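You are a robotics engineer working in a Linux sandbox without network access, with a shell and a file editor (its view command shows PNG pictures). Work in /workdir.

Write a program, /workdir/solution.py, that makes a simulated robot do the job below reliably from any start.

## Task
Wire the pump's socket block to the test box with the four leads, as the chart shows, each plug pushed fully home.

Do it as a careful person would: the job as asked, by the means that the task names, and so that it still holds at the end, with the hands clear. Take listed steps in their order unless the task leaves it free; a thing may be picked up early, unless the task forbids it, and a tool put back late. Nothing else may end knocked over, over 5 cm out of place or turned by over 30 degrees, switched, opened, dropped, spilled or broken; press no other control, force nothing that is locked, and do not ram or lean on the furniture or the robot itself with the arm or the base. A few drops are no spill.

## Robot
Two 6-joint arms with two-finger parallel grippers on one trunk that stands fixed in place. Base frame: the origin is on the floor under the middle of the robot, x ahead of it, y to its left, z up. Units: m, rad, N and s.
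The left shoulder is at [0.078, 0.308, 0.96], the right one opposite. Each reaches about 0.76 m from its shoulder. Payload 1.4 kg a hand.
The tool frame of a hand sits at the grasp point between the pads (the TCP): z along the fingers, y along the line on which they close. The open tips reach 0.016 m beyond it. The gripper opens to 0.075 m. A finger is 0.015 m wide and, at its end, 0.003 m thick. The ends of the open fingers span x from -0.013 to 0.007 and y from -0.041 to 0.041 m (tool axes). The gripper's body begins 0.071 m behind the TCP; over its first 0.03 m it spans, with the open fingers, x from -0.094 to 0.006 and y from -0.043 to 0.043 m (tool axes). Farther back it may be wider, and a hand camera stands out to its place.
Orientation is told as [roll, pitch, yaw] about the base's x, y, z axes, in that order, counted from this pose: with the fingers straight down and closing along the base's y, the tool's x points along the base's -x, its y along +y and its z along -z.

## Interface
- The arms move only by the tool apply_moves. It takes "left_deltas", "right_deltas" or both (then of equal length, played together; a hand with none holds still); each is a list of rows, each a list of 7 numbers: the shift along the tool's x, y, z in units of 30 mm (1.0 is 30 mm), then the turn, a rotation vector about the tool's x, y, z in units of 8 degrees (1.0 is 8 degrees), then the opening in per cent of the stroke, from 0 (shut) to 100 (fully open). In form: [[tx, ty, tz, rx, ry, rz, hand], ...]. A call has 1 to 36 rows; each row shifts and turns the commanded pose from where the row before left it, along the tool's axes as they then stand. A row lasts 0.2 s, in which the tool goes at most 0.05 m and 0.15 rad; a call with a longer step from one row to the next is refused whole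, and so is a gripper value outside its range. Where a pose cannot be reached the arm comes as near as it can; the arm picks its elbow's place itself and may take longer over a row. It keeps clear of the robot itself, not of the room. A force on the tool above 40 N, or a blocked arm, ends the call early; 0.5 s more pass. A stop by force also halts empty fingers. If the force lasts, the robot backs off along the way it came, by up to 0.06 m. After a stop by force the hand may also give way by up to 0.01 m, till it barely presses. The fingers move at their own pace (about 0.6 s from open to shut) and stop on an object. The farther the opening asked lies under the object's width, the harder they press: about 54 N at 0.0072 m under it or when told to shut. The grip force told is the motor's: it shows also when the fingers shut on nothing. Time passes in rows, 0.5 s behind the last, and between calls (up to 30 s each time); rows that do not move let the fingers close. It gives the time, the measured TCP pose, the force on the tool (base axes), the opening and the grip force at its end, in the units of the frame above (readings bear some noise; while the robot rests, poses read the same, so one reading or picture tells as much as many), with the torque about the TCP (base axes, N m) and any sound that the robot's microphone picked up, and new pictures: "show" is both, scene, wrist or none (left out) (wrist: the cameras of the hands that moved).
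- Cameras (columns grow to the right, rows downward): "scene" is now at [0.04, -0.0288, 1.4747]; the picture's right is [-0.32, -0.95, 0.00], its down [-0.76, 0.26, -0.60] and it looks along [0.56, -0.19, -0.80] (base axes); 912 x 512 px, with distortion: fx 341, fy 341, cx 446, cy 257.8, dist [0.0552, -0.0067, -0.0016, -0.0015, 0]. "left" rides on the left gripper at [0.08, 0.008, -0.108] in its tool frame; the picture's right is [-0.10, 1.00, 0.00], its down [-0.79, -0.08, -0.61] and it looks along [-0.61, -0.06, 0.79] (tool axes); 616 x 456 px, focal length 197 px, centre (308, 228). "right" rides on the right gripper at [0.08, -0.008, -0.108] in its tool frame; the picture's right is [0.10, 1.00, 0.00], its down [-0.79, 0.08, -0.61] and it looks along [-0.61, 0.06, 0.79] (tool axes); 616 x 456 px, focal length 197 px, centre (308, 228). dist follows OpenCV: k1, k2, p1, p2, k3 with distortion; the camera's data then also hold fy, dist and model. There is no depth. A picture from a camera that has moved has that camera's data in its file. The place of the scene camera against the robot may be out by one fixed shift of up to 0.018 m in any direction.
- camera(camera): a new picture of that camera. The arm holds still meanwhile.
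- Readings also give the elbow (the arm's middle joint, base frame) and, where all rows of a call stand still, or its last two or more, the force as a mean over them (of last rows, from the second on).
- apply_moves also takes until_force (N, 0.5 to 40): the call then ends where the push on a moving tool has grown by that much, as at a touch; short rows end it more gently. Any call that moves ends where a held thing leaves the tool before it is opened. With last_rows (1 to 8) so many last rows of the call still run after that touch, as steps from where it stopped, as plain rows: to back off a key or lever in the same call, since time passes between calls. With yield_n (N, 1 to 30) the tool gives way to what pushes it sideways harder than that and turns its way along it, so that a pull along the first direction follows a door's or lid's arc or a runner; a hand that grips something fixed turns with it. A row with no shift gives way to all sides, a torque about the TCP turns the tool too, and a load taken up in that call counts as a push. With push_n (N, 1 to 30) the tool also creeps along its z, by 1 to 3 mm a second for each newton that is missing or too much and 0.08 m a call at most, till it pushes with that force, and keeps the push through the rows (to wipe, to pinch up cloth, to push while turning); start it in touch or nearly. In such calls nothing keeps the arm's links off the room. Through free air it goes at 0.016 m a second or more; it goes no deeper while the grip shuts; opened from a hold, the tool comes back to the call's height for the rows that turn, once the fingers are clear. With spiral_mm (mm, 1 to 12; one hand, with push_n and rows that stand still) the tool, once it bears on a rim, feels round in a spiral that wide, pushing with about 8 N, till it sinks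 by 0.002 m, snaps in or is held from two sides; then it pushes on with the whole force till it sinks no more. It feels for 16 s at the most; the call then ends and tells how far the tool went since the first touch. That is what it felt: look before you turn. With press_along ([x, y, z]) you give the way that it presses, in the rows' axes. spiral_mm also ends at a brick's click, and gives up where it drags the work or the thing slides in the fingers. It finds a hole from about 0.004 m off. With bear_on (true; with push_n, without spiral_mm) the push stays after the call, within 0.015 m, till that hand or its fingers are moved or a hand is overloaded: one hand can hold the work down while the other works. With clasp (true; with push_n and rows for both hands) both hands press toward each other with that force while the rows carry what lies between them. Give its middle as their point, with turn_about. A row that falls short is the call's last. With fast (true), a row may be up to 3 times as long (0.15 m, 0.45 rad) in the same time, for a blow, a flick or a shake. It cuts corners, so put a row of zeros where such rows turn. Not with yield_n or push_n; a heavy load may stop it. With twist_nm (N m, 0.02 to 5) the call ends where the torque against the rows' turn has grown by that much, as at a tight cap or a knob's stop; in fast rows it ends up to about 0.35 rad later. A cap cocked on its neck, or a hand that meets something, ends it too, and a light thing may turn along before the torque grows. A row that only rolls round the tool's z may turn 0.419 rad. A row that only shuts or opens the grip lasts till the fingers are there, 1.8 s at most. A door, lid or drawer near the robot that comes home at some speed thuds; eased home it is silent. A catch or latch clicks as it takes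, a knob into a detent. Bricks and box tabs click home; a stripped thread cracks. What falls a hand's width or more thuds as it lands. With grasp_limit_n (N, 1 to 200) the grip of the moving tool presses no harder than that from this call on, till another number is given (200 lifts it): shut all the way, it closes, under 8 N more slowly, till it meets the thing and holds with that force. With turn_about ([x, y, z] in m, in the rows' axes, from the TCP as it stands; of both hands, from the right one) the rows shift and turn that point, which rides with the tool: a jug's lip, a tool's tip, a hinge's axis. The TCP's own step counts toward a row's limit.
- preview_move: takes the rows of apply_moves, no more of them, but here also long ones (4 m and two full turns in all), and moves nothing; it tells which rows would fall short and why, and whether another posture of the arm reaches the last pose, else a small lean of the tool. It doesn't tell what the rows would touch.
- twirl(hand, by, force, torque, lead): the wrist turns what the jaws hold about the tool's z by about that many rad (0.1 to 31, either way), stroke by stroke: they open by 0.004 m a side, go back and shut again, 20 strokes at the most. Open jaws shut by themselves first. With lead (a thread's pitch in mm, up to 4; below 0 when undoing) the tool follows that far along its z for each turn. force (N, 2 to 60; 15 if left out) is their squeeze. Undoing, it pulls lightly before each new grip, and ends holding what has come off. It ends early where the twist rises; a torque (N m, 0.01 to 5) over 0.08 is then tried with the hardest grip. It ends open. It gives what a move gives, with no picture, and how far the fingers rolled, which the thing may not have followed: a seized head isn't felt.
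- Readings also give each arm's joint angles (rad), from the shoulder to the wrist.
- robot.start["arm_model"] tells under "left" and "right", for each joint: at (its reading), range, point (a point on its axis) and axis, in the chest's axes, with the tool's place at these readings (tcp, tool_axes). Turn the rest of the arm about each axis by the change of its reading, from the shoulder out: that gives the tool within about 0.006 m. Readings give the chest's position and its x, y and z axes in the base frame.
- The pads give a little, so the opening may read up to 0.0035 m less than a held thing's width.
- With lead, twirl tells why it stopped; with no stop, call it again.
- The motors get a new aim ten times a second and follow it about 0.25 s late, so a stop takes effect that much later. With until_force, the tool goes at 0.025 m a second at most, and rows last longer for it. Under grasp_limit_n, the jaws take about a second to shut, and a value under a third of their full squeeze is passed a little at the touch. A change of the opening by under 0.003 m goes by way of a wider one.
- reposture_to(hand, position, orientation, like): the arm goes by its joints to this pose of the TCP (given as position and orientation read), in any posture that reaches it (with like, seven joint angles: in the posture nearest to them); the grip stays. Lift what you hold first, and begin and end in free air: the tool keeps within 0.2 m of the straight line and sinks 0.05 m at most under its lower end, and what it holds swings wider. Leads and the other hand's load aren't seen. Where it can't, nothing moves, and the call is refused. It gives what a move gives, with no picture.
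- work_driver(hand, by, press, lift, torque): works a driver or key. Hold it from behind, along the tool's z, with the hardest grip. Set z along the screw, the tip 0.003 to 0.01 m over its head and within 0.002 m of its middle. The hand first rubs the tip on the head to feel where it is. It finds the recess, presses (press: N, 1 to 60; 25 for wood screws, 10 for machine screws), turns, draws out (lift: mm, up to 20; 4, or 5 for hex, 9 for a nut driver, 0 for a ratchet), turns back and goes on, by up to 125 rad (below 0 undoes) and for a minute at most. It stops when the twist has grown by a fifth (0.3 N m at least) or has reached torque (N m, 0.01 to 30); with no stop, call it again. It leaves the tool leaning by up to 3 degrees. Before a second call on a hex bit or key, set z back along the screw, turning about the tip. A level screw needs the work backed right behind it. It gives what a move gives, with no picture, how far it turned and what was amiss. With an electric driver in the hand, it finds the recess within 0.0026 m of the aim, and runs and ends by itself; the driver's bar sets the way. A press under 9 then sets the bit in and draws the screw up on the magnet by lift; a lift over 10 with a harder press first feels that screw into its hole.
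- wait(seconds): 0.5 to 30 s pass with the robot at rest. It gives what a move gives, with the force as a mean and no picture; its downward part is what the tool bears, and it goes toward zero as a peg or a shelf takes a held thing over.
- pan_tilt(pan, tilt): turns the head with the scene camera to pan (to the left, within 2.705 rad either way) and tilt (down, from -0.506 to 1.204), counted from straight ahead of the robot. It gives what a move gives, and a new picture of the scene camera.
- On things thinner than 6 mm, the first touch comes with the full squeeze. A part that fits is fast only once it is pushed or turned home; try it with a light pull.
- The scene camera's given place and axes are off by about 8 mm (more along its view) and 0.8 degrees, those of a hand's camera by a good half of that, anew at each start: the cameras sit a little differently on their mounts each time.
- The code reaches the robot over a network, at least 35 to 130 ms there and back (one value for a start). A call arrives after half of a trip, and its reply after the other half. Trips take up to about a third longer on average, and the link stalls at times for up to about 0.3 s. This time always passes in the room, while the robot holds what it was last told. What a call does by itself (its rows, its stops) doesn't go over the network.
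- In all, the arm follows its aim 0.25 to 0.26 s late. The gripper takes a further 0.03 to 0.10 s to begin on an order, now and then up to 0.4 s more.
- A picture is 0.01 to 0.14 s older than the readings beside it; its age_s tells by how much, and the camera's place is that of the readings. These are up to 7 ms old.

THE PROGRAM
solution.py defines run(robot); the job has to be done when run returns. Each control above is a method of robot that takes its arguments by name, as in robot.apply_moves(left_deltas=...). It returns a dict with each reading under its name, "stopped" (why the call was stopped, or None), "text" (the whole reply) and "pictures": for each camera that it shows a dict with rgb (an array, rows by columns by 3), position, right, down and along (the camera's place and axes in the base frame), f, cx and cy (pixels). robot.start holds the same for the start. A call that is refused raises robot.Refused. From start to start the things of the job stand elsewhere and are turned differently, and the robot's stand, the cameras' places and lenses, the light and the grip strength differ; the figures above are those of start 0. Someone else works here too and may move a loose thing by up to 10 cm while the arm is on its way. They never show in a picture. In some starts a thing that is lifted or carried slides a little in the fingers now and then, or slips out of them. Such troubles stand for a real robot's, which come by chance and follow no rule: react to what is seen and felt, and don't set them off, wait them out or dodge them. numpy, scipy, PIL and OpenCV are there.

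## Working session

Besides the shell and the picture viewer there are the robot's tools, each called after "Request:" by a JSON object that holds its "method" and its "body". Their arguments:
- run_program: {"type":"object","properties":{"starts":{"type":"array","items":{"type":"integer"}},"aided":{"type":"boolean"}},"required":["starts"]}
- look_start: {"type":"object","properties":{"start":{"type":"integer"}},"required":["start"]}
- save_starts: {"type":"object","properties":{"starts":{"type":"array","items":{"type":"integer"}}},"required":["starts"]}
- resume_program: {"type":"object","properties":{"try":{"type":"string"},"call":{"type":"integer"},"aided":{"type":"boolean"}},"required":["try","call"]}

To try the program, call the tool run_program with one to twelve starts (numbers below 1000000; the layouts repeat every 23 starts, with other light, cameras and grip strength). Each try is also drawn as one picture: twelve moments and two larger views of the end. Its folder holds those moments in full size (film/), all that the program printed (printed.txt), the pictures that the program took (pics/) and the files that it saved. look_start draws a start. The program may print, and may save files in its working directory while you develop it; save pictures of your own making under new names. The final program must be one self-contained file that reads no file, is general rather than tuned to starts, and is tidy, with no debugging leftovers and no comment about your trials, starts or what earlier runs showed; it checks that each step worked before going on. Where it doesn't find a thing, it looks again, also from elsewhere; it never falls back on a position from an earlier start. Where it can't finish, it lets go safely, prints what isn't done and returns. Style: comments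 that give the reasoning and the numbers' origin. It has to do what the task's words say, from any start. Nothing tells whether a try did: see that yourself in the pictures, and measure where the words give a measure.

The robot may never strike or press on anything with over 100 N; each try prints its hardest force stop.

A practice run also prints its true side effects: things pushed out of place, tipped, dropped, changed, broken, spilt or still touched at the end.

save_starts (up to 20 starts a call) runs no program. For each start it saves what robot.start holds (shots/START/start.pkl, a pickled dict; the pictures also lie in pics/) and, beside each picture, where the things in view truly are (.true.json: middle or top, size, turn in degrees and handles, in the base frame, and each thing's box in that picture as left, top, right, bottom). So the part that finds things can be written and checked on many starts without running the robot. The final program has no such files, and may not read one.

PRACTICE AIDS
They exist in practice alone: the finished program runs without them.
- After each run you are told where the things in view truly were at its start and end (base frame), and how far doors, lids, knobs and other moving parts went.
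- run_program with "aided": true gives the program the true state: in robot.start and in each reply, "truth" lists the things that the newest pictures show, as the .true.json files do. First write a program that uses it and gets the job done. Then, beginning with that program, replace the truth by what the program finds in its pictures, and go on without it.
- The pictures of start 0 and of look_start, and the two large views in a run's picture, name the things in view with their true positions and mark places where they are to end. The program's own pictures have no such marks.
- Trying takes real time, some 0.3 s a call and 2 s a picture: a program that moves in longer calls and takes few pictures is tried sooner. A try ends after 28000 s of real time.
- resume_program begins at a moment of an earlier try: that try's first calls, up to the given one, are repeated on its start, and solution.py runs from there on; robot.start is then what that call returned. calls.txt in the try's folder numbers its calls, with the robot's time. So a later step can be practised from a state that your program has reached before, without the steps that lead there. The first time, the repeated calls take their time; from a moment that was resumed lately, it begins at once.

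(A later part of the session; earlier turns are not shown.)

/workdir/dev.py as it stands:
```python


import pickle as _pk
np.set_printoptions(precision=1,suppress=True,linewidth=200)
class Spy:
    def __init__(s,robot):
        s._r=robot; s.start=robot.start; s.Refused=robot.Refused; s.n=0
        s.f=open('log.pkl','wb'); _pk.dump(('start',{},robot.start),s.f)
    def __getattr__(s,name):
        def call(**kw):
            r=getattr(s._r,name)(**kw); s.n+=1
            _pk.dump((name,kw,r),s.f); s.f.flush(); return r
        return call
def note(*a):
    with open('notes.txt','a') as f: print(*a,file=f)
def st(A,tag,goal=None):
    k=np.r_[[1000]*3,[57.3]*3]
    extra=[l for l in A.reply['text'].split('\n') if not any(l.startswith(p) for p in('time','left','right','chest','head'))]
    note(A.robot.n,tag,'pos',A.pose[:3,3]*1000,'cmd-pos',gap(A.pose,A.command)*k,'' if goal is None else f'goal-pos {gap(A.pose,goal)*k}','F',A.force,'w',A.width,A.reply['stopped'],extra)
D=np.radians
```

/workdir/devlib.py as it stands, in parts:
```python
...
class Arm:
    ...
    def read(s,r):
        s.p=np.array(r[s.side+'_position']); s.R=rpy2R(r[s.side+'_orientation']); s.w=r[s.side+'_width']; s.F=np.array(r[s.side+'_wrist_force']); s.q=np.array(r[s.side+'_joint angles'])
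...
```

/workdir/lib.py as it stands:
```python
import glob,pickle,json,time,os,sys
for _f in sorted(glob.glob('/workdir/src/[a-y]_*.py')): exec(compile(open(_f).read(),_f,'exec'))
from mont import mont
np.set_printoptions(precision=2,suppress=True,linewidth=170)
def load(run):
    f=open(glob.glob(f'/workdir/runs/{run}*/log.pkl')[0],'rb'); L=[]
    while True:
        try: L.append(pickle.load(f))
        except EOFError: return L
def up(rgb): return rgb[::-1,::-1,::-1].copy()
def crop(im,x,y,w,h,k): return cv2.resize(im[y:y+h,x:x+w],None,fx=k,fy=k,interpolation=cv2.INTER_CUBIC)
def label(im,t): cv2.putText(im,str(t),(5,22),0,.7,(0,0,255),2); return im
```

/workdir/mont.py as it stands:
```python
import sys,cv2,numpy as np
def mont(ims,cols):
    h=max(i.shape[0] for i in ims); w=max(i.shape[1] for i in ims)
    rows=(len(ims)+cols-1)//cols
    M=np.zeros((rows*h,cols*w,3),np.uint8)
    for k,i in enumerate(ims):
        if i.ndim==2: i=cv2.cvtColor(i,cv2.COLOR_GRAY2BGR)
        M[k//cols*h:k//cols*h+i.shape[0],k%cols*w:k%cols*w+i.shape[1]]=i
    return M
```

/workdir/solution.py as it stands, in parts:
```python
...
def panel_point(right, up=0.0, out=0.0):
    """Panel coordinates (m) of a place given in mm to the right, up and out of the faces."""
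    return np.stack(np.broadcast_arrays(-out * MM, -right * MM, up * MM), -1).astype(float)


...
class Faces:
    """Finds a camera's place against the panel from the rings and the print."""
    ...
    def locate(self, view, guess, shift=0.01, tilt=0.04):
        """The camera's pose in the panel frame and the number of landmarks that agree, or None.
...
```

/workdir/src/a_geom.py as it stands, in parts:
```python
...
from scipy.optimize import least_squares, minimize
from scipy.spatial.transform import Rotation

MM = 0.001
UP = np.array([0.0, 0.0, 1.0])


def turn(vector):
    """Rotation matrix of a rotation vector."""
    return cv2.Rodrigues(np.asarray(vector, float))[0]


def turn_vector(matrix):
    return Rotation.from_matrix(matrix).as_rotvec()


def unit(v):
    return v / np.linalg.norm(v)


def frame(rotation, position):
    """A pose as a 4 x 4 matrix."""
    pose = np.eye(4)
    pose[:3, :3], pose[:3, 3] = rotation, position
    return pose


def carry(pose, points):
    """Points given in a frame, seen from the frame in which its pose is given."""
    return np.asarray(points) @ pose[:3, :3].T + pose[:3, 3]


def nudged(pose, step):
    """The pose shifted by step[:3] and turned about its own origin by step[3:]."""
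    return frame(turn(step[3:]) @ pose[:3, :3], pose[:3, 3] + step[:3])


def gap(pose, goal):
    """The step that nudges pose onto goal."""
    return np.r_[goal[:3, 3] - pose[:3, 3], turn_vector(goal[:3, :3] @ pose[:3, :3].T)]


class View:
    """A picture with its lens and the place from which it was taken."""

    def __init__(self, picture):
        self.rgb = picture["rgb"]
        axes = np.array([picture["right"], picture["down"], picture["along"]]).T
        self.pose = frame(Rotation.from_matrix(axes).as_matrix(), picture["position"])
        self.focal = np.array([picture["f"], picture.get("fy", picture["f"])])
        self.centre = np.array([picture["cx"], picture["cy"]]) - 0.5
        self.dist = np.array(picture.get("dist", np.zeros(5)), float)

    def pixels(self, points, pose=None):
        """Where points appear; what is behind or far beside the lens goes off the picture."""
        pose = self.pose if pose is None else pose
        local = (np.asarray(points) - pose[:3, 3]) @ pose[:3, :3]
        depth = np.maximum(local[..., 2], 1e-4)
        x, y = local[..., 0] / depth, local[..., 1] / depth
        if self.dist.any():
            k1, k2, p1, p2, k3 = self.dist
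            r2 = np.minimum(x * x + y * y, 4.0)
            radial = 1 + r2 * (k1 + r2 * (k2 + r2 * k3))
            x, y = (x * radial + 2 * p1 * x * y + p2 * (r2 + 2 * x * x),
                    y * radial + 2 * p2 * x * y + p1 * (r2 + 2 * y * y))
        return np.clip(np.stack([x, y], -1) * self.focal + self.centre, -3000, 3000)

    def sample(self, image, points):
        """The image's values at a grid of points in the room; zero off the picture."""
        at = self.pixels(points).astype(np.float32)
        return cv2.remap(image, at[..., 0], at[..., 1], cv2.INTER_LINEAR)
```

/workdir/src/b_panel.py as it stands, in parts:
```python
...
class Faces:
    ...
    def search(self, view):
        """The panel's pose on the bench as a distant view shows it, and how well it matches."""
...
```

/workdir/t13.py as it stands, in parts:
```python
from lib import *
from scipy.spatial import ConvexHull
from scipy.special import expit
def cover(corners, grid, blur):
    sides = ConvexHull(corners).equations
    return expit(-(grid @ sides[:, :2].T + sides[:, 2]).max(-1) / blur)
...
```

View /workdir/v/a.png

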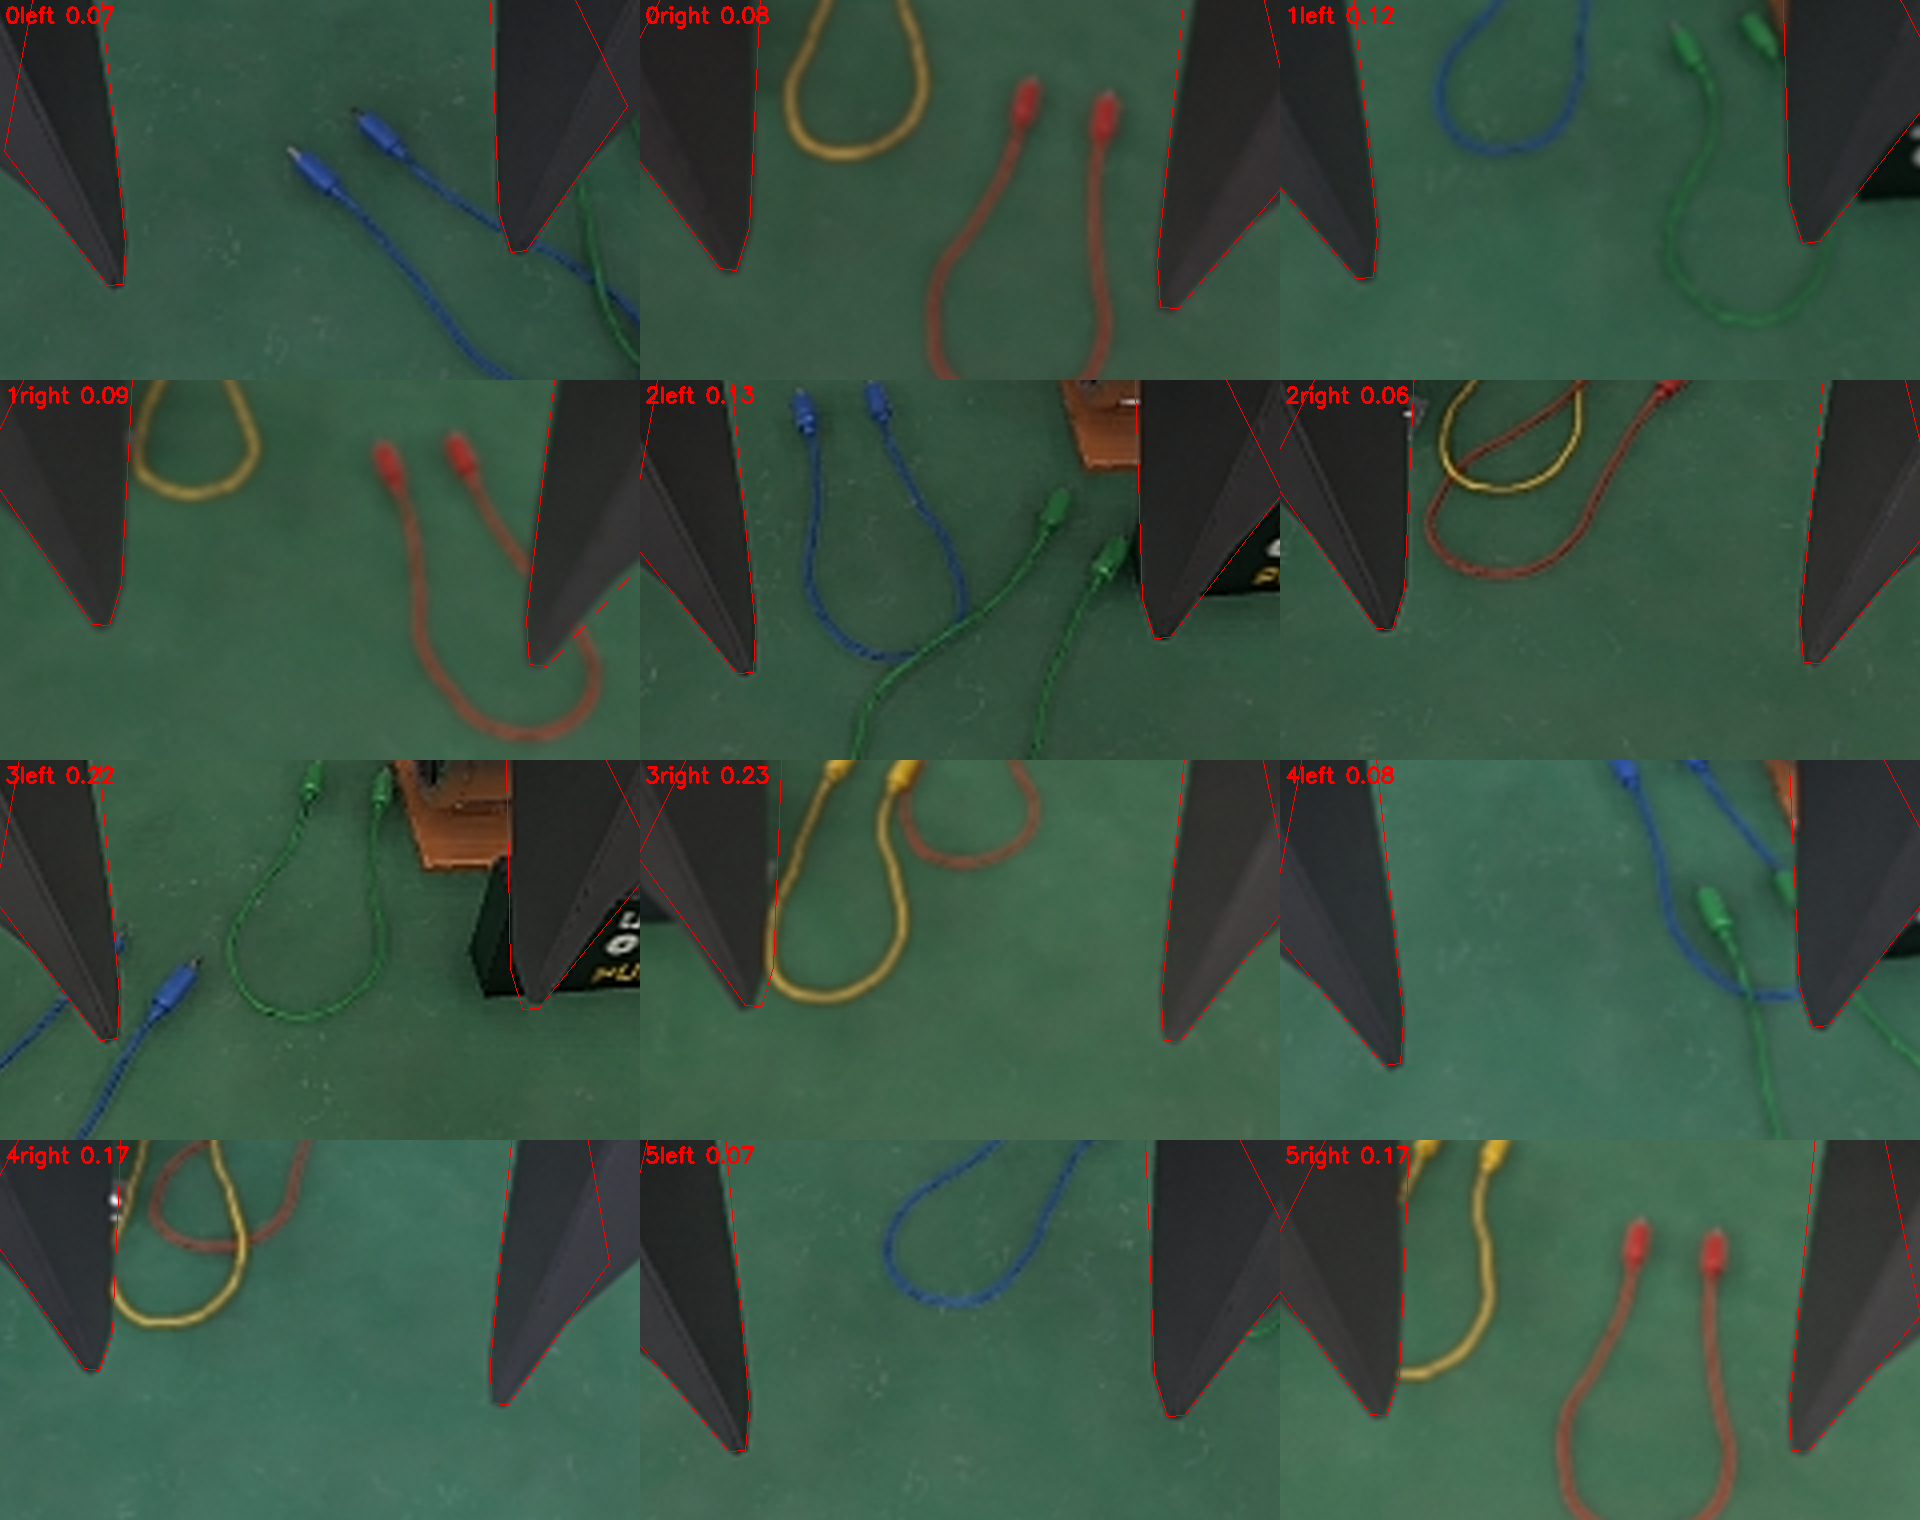

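```bash
cd /workdir
python3 - <<'EOF'
import re
s=open('src/a_geom.py').read()
s=s.replace("from scipy.spatial.transform import Rotation\n","from scipy.spatial import ConvexHull\nfrom scipy.spatial.transform import Rotation\nfrom scipy.special import expit\n")
s=s.replace('''class View:''','''def cover(corners, pixels, blur):
    """How far the convex outline round the corners covers each pixel, from 0 to 1."""
    sides = ConvexHull(corners, qhull_options="QJ").equations
    return expit(-(pixels @ sides[:, :2].T + sides[:, 2]).max(-1) / blur)


class View:''')
s=s.replace('''    def __init__(self, picture):
        self.rgb = picture["rgb"]
        axes = np.array([picture["right"], picture["down"], picture["along"]]).T
        self.pose = frame(Rotation.from_matrix(axes).as_matrix(), picture["position"])
''','''    def __init__(self, picture):
        self.rgb = picture["rgb"]
        self.pose = framed([picture["right"], picture["down"], picture["along"]], picture["position"])
''')
s=s.replace('''def carry(pose''','''def framed(axes, position):
    """A pose from three rounded axes."""
    return frame(Rotation.from_matrix(np.transpose(axes)).as_matrix(), position)


def carry(pose''')
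s=s.replace("UP = np.array([0.0, 0.0, 1.0])\n","UP = np.array([0.0, 0.0, 1.0])\ninv, norm, rad = np.linalg.inv, np.linalg.norm, np.radians\n")
s=s.replace('''def nudged(pose, step):
    """The pose shifted by step[:3] and turned about its own origin by step[3:]."""
''','''def shifted(pose, x=0.0, y=0.0, z=0.0):
    return frame(pose[:3, :3], pose[:3, 3] + [x, y, z])


def nudged(pose, step):
    """The pose shifted by step[:3] and turned about its own origin by step[3:]."""
''')
open('src/a_geom.py','w').write(s)
EOF
cat > src/c_arm.py <<'EOF'


# ---------------------------------------------------------------- the arms
FINGERS_DOWN = np.diag([-1.0, 1.0, -1.0])
JOINTS = [0, 1, 3, 4, 5, 6]  # the third of the seven readings is a dummy
STROKE = 0.075
# Friction holds each joint this far (rad) behind its command, either way round a small bias.
FRICTION = np.array([0.0035, 0.0185, 0.014, 0.014, 0.0155, 0.009])
FRICTION_BIAS = np.array([0.0, 0.0, -0.005, 0.001, 0.0, 0.0])
STIFFNESS = np.array([80.0, 80.0, 80.0, 10.0, 10.0, 10.0])  # N m per rad of lag


def hand_axes(heading, tilt, roll=0.0):
    """Tool axes with the fingers leaning forward by tilt, rolled about the level heading."""
    return turn([0, 0, heading]) @ turn([roll, 0, 0]) @ turn([0, -tilt, 0]) @ FINGERS_DOWN


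def finger(side, width):
    """Corners of the last 40 mm of a finger in tool axes: a wedge, as the hand's camera shows it."""
    return np.array([[x * MM, side * (width / 2 + y * MM), z * MM]
                     for z, xs, thick in ((16, (-2.3, 7), 3), (-24, (-43.5, 7.7), 10)) for x in xs for y in (0, thick)])


class Chain:
    """The kinematics of one arm."""

    def __init__(self, model, chest):
        self.rest = np.array(model["at"])[JOINTS]
        self.low, self.high = np.array(model["range"])[JOINTS].T
        self.points = carry(chest, np.array(model["point"])[JOINTS])
        self.axes = np.array([unit(chest[:3, :3] @ a) for a in np.array(model["axis"])[JOINTS]])
        self.tool = chest @ framed(model["tool_axes"], model["tcp"])

    def forward(self, angles):
        """The tool's pose and its Jacobian (shift of the TCP, then turn, in base axes)."""
        pose, points, axes = np.eye(4), [], []
        for point, axis, angle in zip(self.points, self.axes, angles - self.rest):
            points.append(carry(pose, point))
            axes.append(pose[:3, :3] @ axis)
            rotation = turn(axis * angle)
            pose = pose @ frame(rotation, point - rotation @ point)
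        pose = pose @ self.tool
        return pose, np.r_[np.cross(axes, pose[:3, 3] - np.array(points)).T, np.transpose(axes)]

    def inverse(self, goal, angles):
        """Joint angles for a pose, and whether they reach it."""
        weight = np.array([1, 1, 1, 0.2, 0.2, 0.2])
        for _ in range(40):
            pose, jacobian = self.forward(angles)
            miss, jacobian = gap(pose, goal) * weight, jacobian * weight[:, None]
            if norm(miss) < 5e-5:
                break
            step = jacobian.T @ np.linalg.solve(jacobian @ jacobian.T + 1e-5 * np.eye(6), miss)
            angles = np.clip(angles + step * min(1, 0.4 / np.abs(step).max()), self.low, self.high)
        return angles, norm(miss) < 1e-3


class Arm:
    """One arm with its camera. Poses are true ones in the panel frame, commands are in the robot's terms."""

    def __init__(self, robot, side):
        self.robot, self.side = robot, side
        start = robot.start
        self.chain = Chain(start["arm_model"][side], framed(start["chest axes"], start["chest position"]))
        self.base, self.offsets, self.trim = np.eye(4), np.zeros(6), np.eye(4)
        self.take(start)
        self.command = self.reading
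        self.mount = inv(self.reading) @ View(start["pictures"][side]).pose
        self.opening = STROKE
        self.sightings = []

    def take(self, reply):
        self.reply = reply
        axes = Rotation.from_euler("xyz", reply[self.side + "_orientation"]).as_matrix() @ FINGERS_DOWN
        self.reading = frame(axes, reply[self.side + "_position"])
        self.angles = self.chain.inverse(self.reading, np.array(reply[self.side + "_joint angles"])[JOINTS])[0]
        self.width = reply[self.side + "_width"]

    def place(self, angles):
        return self.trim @ self.base @ self.chain.forward(angles + self.offsets)[0]

    @property
    def pose(self):
        return self.place(self.angles)

    def solve(self, goal, angles):
        angles, reached = self.chain.inverse(inv(self.trim @ self.base) @ goal, angles + self.offsets)
        return angles - self.offsets, reached

    def send(self, commands, **options):
        rows = []
        for command in commands:
            leap = gap(self.command, command)
            for left in range(int(max(norm(leap[:3]) / 0.049, norm(leap[3:]) / 0.145)), -1, -1):
                following = nudged(self.command, gap(self.command, command) / (left + 1))
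                step = inv(self.command) @ following
                rows.append([*(step[:3, 3] / 0.03), *(turn_vector(step[:3, :3]) / rad(8)), 100 * self.opening / STROKE])
                self.command = following
        for first in range(0, len(rows), 36):
            self.take(self.robot.apply_moves(**{self.side + "_deltas": np.array(rows[first:first + 36]).tolist()}, **options))
            if self.reply["stopped"]:
                self.command = self.reading
                break
        return self.reply

    def plan(self, goals, pace=0.03):
        """Commands that lead the tool along straight lines through the goals, ahead of friction."""
        pose, angles, commands = self.pose, self.angles, []
        lead = self.chain.inverse(self.command, angles)[0] - angles - FRICTION_BIAS
        lead = np.clip(lead, -1.4 * FRICTION, 1.4 * FRICTION)
        for goal in goals:
            step = gap(pose, goal)
            count = int(np.ceil(max(norm(step[:3]) / pace, norm(step[3:]) / min(0.09, 4 * pace), 1)))
            for i in range(1, count + 1):
                ahead = self.solve(nudged(pose, step * i / count), angles)[0]
                way = np.sign(ahead - angles) * (np.abs(ahead - angles) > 0.0007)
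                lead = np.where(way == 0, lead, way * np.maximum(FRICTION, lead * way))
                angles = ahead
                commands.append(self.chain.forward(angles + lead + FRICTION_BIAS)[0])
            pose = goal
        return commands

    def move(self, *goals, pace=0.03, **options):
        commands = self.plan(goals, pace)
        return self.send(commands + commands[-1:], **options)

    def settle(self, goal, within=0.0012, tries=5):
        for _ in range(tries):
            step = gap(self.pose, goal)
            if norm(step[:3]) < within and norm(step[3:]) < 0.015:
                break
            self.move(goal, pace=0.01)

    def pressing(self, goal, force, point):
        """The command that holds the tool at goal while it pushes with force at a point of its own."""
        angles = self.solve(goal, self.angles)[0]
        pose, jacobian = self.chain.forward(angles + self.offsets)
        force = self.base[:3, :3].T @ force
        torques = jacobian.T @ np.r_[force, np.cross(pose[:3, :3] @ point, force)]
        return self.chain.forward(angles + torques / STIFFNESS + FRICTION_BIAS)[0]

    def grip(self, opening, **options):
        self.opening = opening
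        return self.send([self.command], **options)

    def look(self):
        view = View(self.robot.camera(camera=self.side)["pictures"][self.side])
        view.pose = self.pose @ self.mount
        return view

    def find_mount(self, view):
        """Sets the camera's place on the hand from the outlines of the fingertips against the bench."""
        green = view.rgb[..., 1].astype(float) - view.rgb[..., 0]
        step = np.zeros(6)
        for radius, blur in ((30, 3), (16, 1), (16, 0.5)):
            disc = np.mgrid[-radius:radius + 1, -radius:radius + 1].reshape(2, -1).T
            windows = []
            for side in (1, -1):
                tip = view.pixels([0.003, side * (self.width / 2 + 0.002), 0.009], nudged(self.mount, step))
                pixels = disc[norm(disc, axis=1) < radius] + tip.round().astype(int)
                values = green[pixels[:, 1], pixels[:, 0]]
                low, high = np.percentile(values, [3, 70])
                windows.append((finger(side, self.width), pixels, 1 - np.clip((values - low) / (high - low), 0, 1.1)))

            def misfit(x):
                misses = [(cover(view.pixels(corners, nudged(self.mount, x)), pixels, blur) - seen) / 0.3
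                          for corners, pixels, seen in windows]
                return np.concatenate([*misses, x[:3] / 0.005, x[3:] / 0.008])

            fit = least_squares(misfit, step, x_scale=0.005, diff_step=1e-3, max_nfev=15)
            step = fit.x
        return nudged(self.mount, step), 0.3 * np.sqrt(np.mean(fit.fun ** 2))

    def calibrate(self, base):
        """Fits the base's place and the joints' offsets to all sightings of the panel."""
        spread = np.r_[0.03, 0.03, 0.003, 0.004, 0.004, 0.04, [0.04] * 6]
        noise = np.array([0.001, 0.001, 0.001, 0.003, 0.012, 0.004])

        def misfit(x):
            misses = []
            for angles, seen in self.sightings:
                camera = nudged(base, x[:6]) @ self.chain.forward(angles + x[6:])[0] @ self.mount
                # Compared at the middle of the socket row, which is what a sighting fixes best.
                middle = frame(np.eye(3), panel_point(200.0))
                misses.append(gap(middle, camera @ inv(seen) @ middle) / noise)
            return np.concatenate([*misses, x / spread])

        fit = least_squares(misfit, np.zeros(12), x_scale=spread)
        self.base, self.offsets = nudged(base, fit.x[:6]), fit.x[6:]
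        return fit.fun[:-12].reshape(-1, 6) * noise
EOF
sed -i "s/,'F',A.force,/,'F',np.array(A.reply[A.side+'_wrist_force']),/; s/gap(A.pose,A.command)/gap(A.reading,A.command)/" dev.py
cat > exp7.py <<'EOF'
def run(robot):
    robot=Spy(robot); F=Faces(); k=np.r_[[1000]*3,[57.3]*3]
    P,score=F.search(View(robot.start['pictures']['scene']))
    for side,s,yc in (('left',1,0.0),('right',-1,-.40)):
        A=Arm(robot,side); A.base=inv(P); home=A.reading
        def at(x,y,z,h,t,r): return frame(hand_axes(s*D(h),D(t),s*D(r)),[x,yc+s*y,z])
        A.move(shifted(at(-.15,-.08,.10,0,0,0),z=.1),at(-.15,-.08,.05,0,-5,0))
        for w in (.075,.05,.025):
            A.grip(w); v=A.look(); M,e=A.find_mount(v); note(side,'mount',A.width,gap(A.mount,M)*k,round(e,3))
            if w==.075: M0=M
        A.mount=M0; A.opening=.075
        for g in [at(-.14,-.10,.10,0,25,0),at(-.12,.12,.12,-35,30,0),at(-.09,0,.04,-5,45,15),at(-.12,-.2,.06,10,20,-25),at(-.07,-.28,.03,0,45,-25),at(-.10,-.1,.03,25,10,0),at(-.05,.16,.06,-50,40,10)]:
            A.move(g); v=A.look(); best=(None,0)
            for d in ([0,0,0],[.025,0,0],[-.025,0,0],[0,.03,0],[0,-.03,0],[0,0,.03],[0,0,-.03]):
                r=F.locate(v,shifted(v.pose,*d),.03,.06)
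                if r[1]>best[1]: best=r
                if r[1]>=10: break
            note(side,best[1],d,None if best[0] is None else gap(v.pose,best[0])*k,A.angles)
            if best[1]>=7: A.sightings.append((A.angles,best[0])); res=A.calibrate(inv(P))
        note(res*k,A.offsets*1000,inv(A.base)[:3,3]*1000,turn_vector(A.base[:3,:3])*57.3)
        A.move(at(-.12,.15,.15,0,20,0)); A.send([home])
EOF
cat src/[a-c]_*.py dev.py exp7.py > solution.py
```

```text
(no output)
```

Request:
{"method": "run_program", "body": {"starts": [0,11,16], "aided": true}}

```text
start 0: the program ran to its end; ended at 78 s after 46 calls; force stops 0; side effects: none; picture: runs/009_start0/film.png
truly, at the start (base frame, m): green test lead middle [0.453, 0.199, 0.743]; green plug middle [0.579, 0.242, 0.747], turned -82.0 degrees; green plug middle [0.587, 0.189, 0.747], turned -83.0 degrees; red test lead middle [0.407, -0.533, 0.743]; red plug middle [0.54, -0.524, 0.747], turned -98.0 degrees; red plug middle [0.532, -0.577, 0.747], turned -98.0 degrees; blue test lead middle [0.435, 0.299, 0.744]; blue plug middle [0.518, 0.405, 0.747], turned -51.0 degrees; blue plug middle [0.552, 0.362, 0.747], turned -54.0 degrees; yellow test lead middle [0.571, -0.403, 0.743]; yellow plug middle [0.697, -0.36, 0.747], turned -83.0 degrees; yellow plug middle [0.704, -0.414, 0.747], turned -83.0 degrees
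truly, at the end (base frame, m): green test lead middle [0.453, 0.199, 0.743]; green plug middle [0.579, 0.242, 0.747], turned -82.0 degrees; green plug middle [0.587, 0.189, 0.747], turned -83.0 degrees; red test lead middle [0.407, -0.533, 0.743]; red plug middle [0.54, -0.524, 0.747], turned -98.0 degrees; red plug middle [0.532, -0.577, 0.747], turned -98.0 degrees; blue test lead middle [0.435, 0.299, 0.744]; blue plug middle [0.518, 0.405, 0.747], turned -51.0 degrees; blue plug middle [0.552, 0.362, 0.747], turned -54.0 degrees; yellow test lead middle [0.571, -0.403, 0.743]; yellow plug middle [0.697, -0.36, 0.747], turned -83.0 degrees; yellow plug middle [0.704, -0.414, 0.747], turned -83.0 degrees

start 11: the program ran to its end; ended at 76 s after 46 calls; force stops 0; side effects: none; picture: runs/009_start11/film.png
truly, at the start (base frame, m): green test lead middle [0.526, 0.357, 0.743]; green plug middle [0.655, 0.391, 0.747], turned -87.0 degrees; green plug middle [0.658, 0.338, 0.747], turned -87.0 degrees; red test lead middle [0.437, -0.476, 0.743]; red plug middle [0.555, -0.413, 0.747], turned -73.0 degrees; red plug middle [0.57, -0.465, 0.747], turned -73.0 degrees; blue test lead middle [0.64, 0.481, 0.743]; blue plug middle [0.774, 0.474, 0.747], turned -104.0 degrees; blue plug middle [0.76, 0.422, 0.747], turned -104.0 degrees; yellow test lead middle [0.545, -0.309, 0.743]; yellow plug middle [0.66, -0.288, 0.747], turned -68.0 degrees; yellow plug middle [0.68, -0.338, 0.747], turned -68.0 degrees
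truly, at the end (base frame, m): green test lead middle [0.526, 0.357, 0.743]; green plug middle [0.655, 0.391, 0.747], turned -87.0 degrees; green plug middle [0.658, 0.338, 0.747], turned -87.0 degrees; red test lead middle [0.437, -0.476, 0.743]; red plug middle [0.555, -0.413, 0.747], turned -73.0 degrees; red plug middle [0.57, -0.465, 0.747], turned -73.0 degrees; blue test lead middle [0.64, 0.481, 0.743]; blue plug middle [0.774, 0.474, 0.747], turned -104.0 degrees; blue plug middle [0.76, 0.422, 0.747], turned -104.0 degrees; yellow test lead middle [0.545, -0.309, 0.743]; yellow plug middle [0.66, -0.288, 0.747], turned -68.0 degrees; yellow plug middle [0.68, -0.338, 0.747], turned -68.0 degrees

start 16: the program ran to its end; ended at 79 s after 46 calls; force stops 0; side effects: none; picture: runs/009_start16/film.png
truly, at the start (base frame, m): green test lead middle [0.555, 0.132, 0.744]; green plug middle [0.675, 0.168, 0.747], turned -71.0 degrees; green plug middle [0.692, 0.117, 0.747], turned -71.0 degrees; red test lead middle [0.522, -0.568, 0.743]; red plug middle [0.618, -0.659, 0.747], turned -121.0 degrees; blue test lead middle [0.493, 0.224, 0.743]; blue plug middle [0.595, 0.31, 0.747], turned -62.0 degrees; blue plug middle [0.621, 0.262, 0.747], turned -62.0 degrees; yellow test lead middle [0.547, -0.518, 0.744]; yellow plug middle [0.686, -0.48, 0.747], turned -69.0 degrees
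truly, at the end (base frame, m): green test lead middle [0.555, 0.132, 0.744]; green plug middle [0.675, 0.168, 0.747], turned -71.0 degrees; green plug middle [0.692, 0.117, 0.747], turned -71.0 degrees; red test lead middle [0.522, -0.568, 0.743]; red plug middle [0.647, -0.615, 0.747], turned -119.0 degrees; red plug middle [0.618, -0.659, 0.747], turned -121.0 degrees; blue test lead middle [0.493, 0.224, 0.743]; blue plug middle [0.595, 0.31, 0.747], turned -62.0 degrees; blue plug middle [0.621, 0.262, 0.747], turned -62.0 degrees; yellow test lead middle [0.547, -0.518, 0.744]; yellow plug middle [0.686, -0.48, 0.747], turned -69.0 degrees
```

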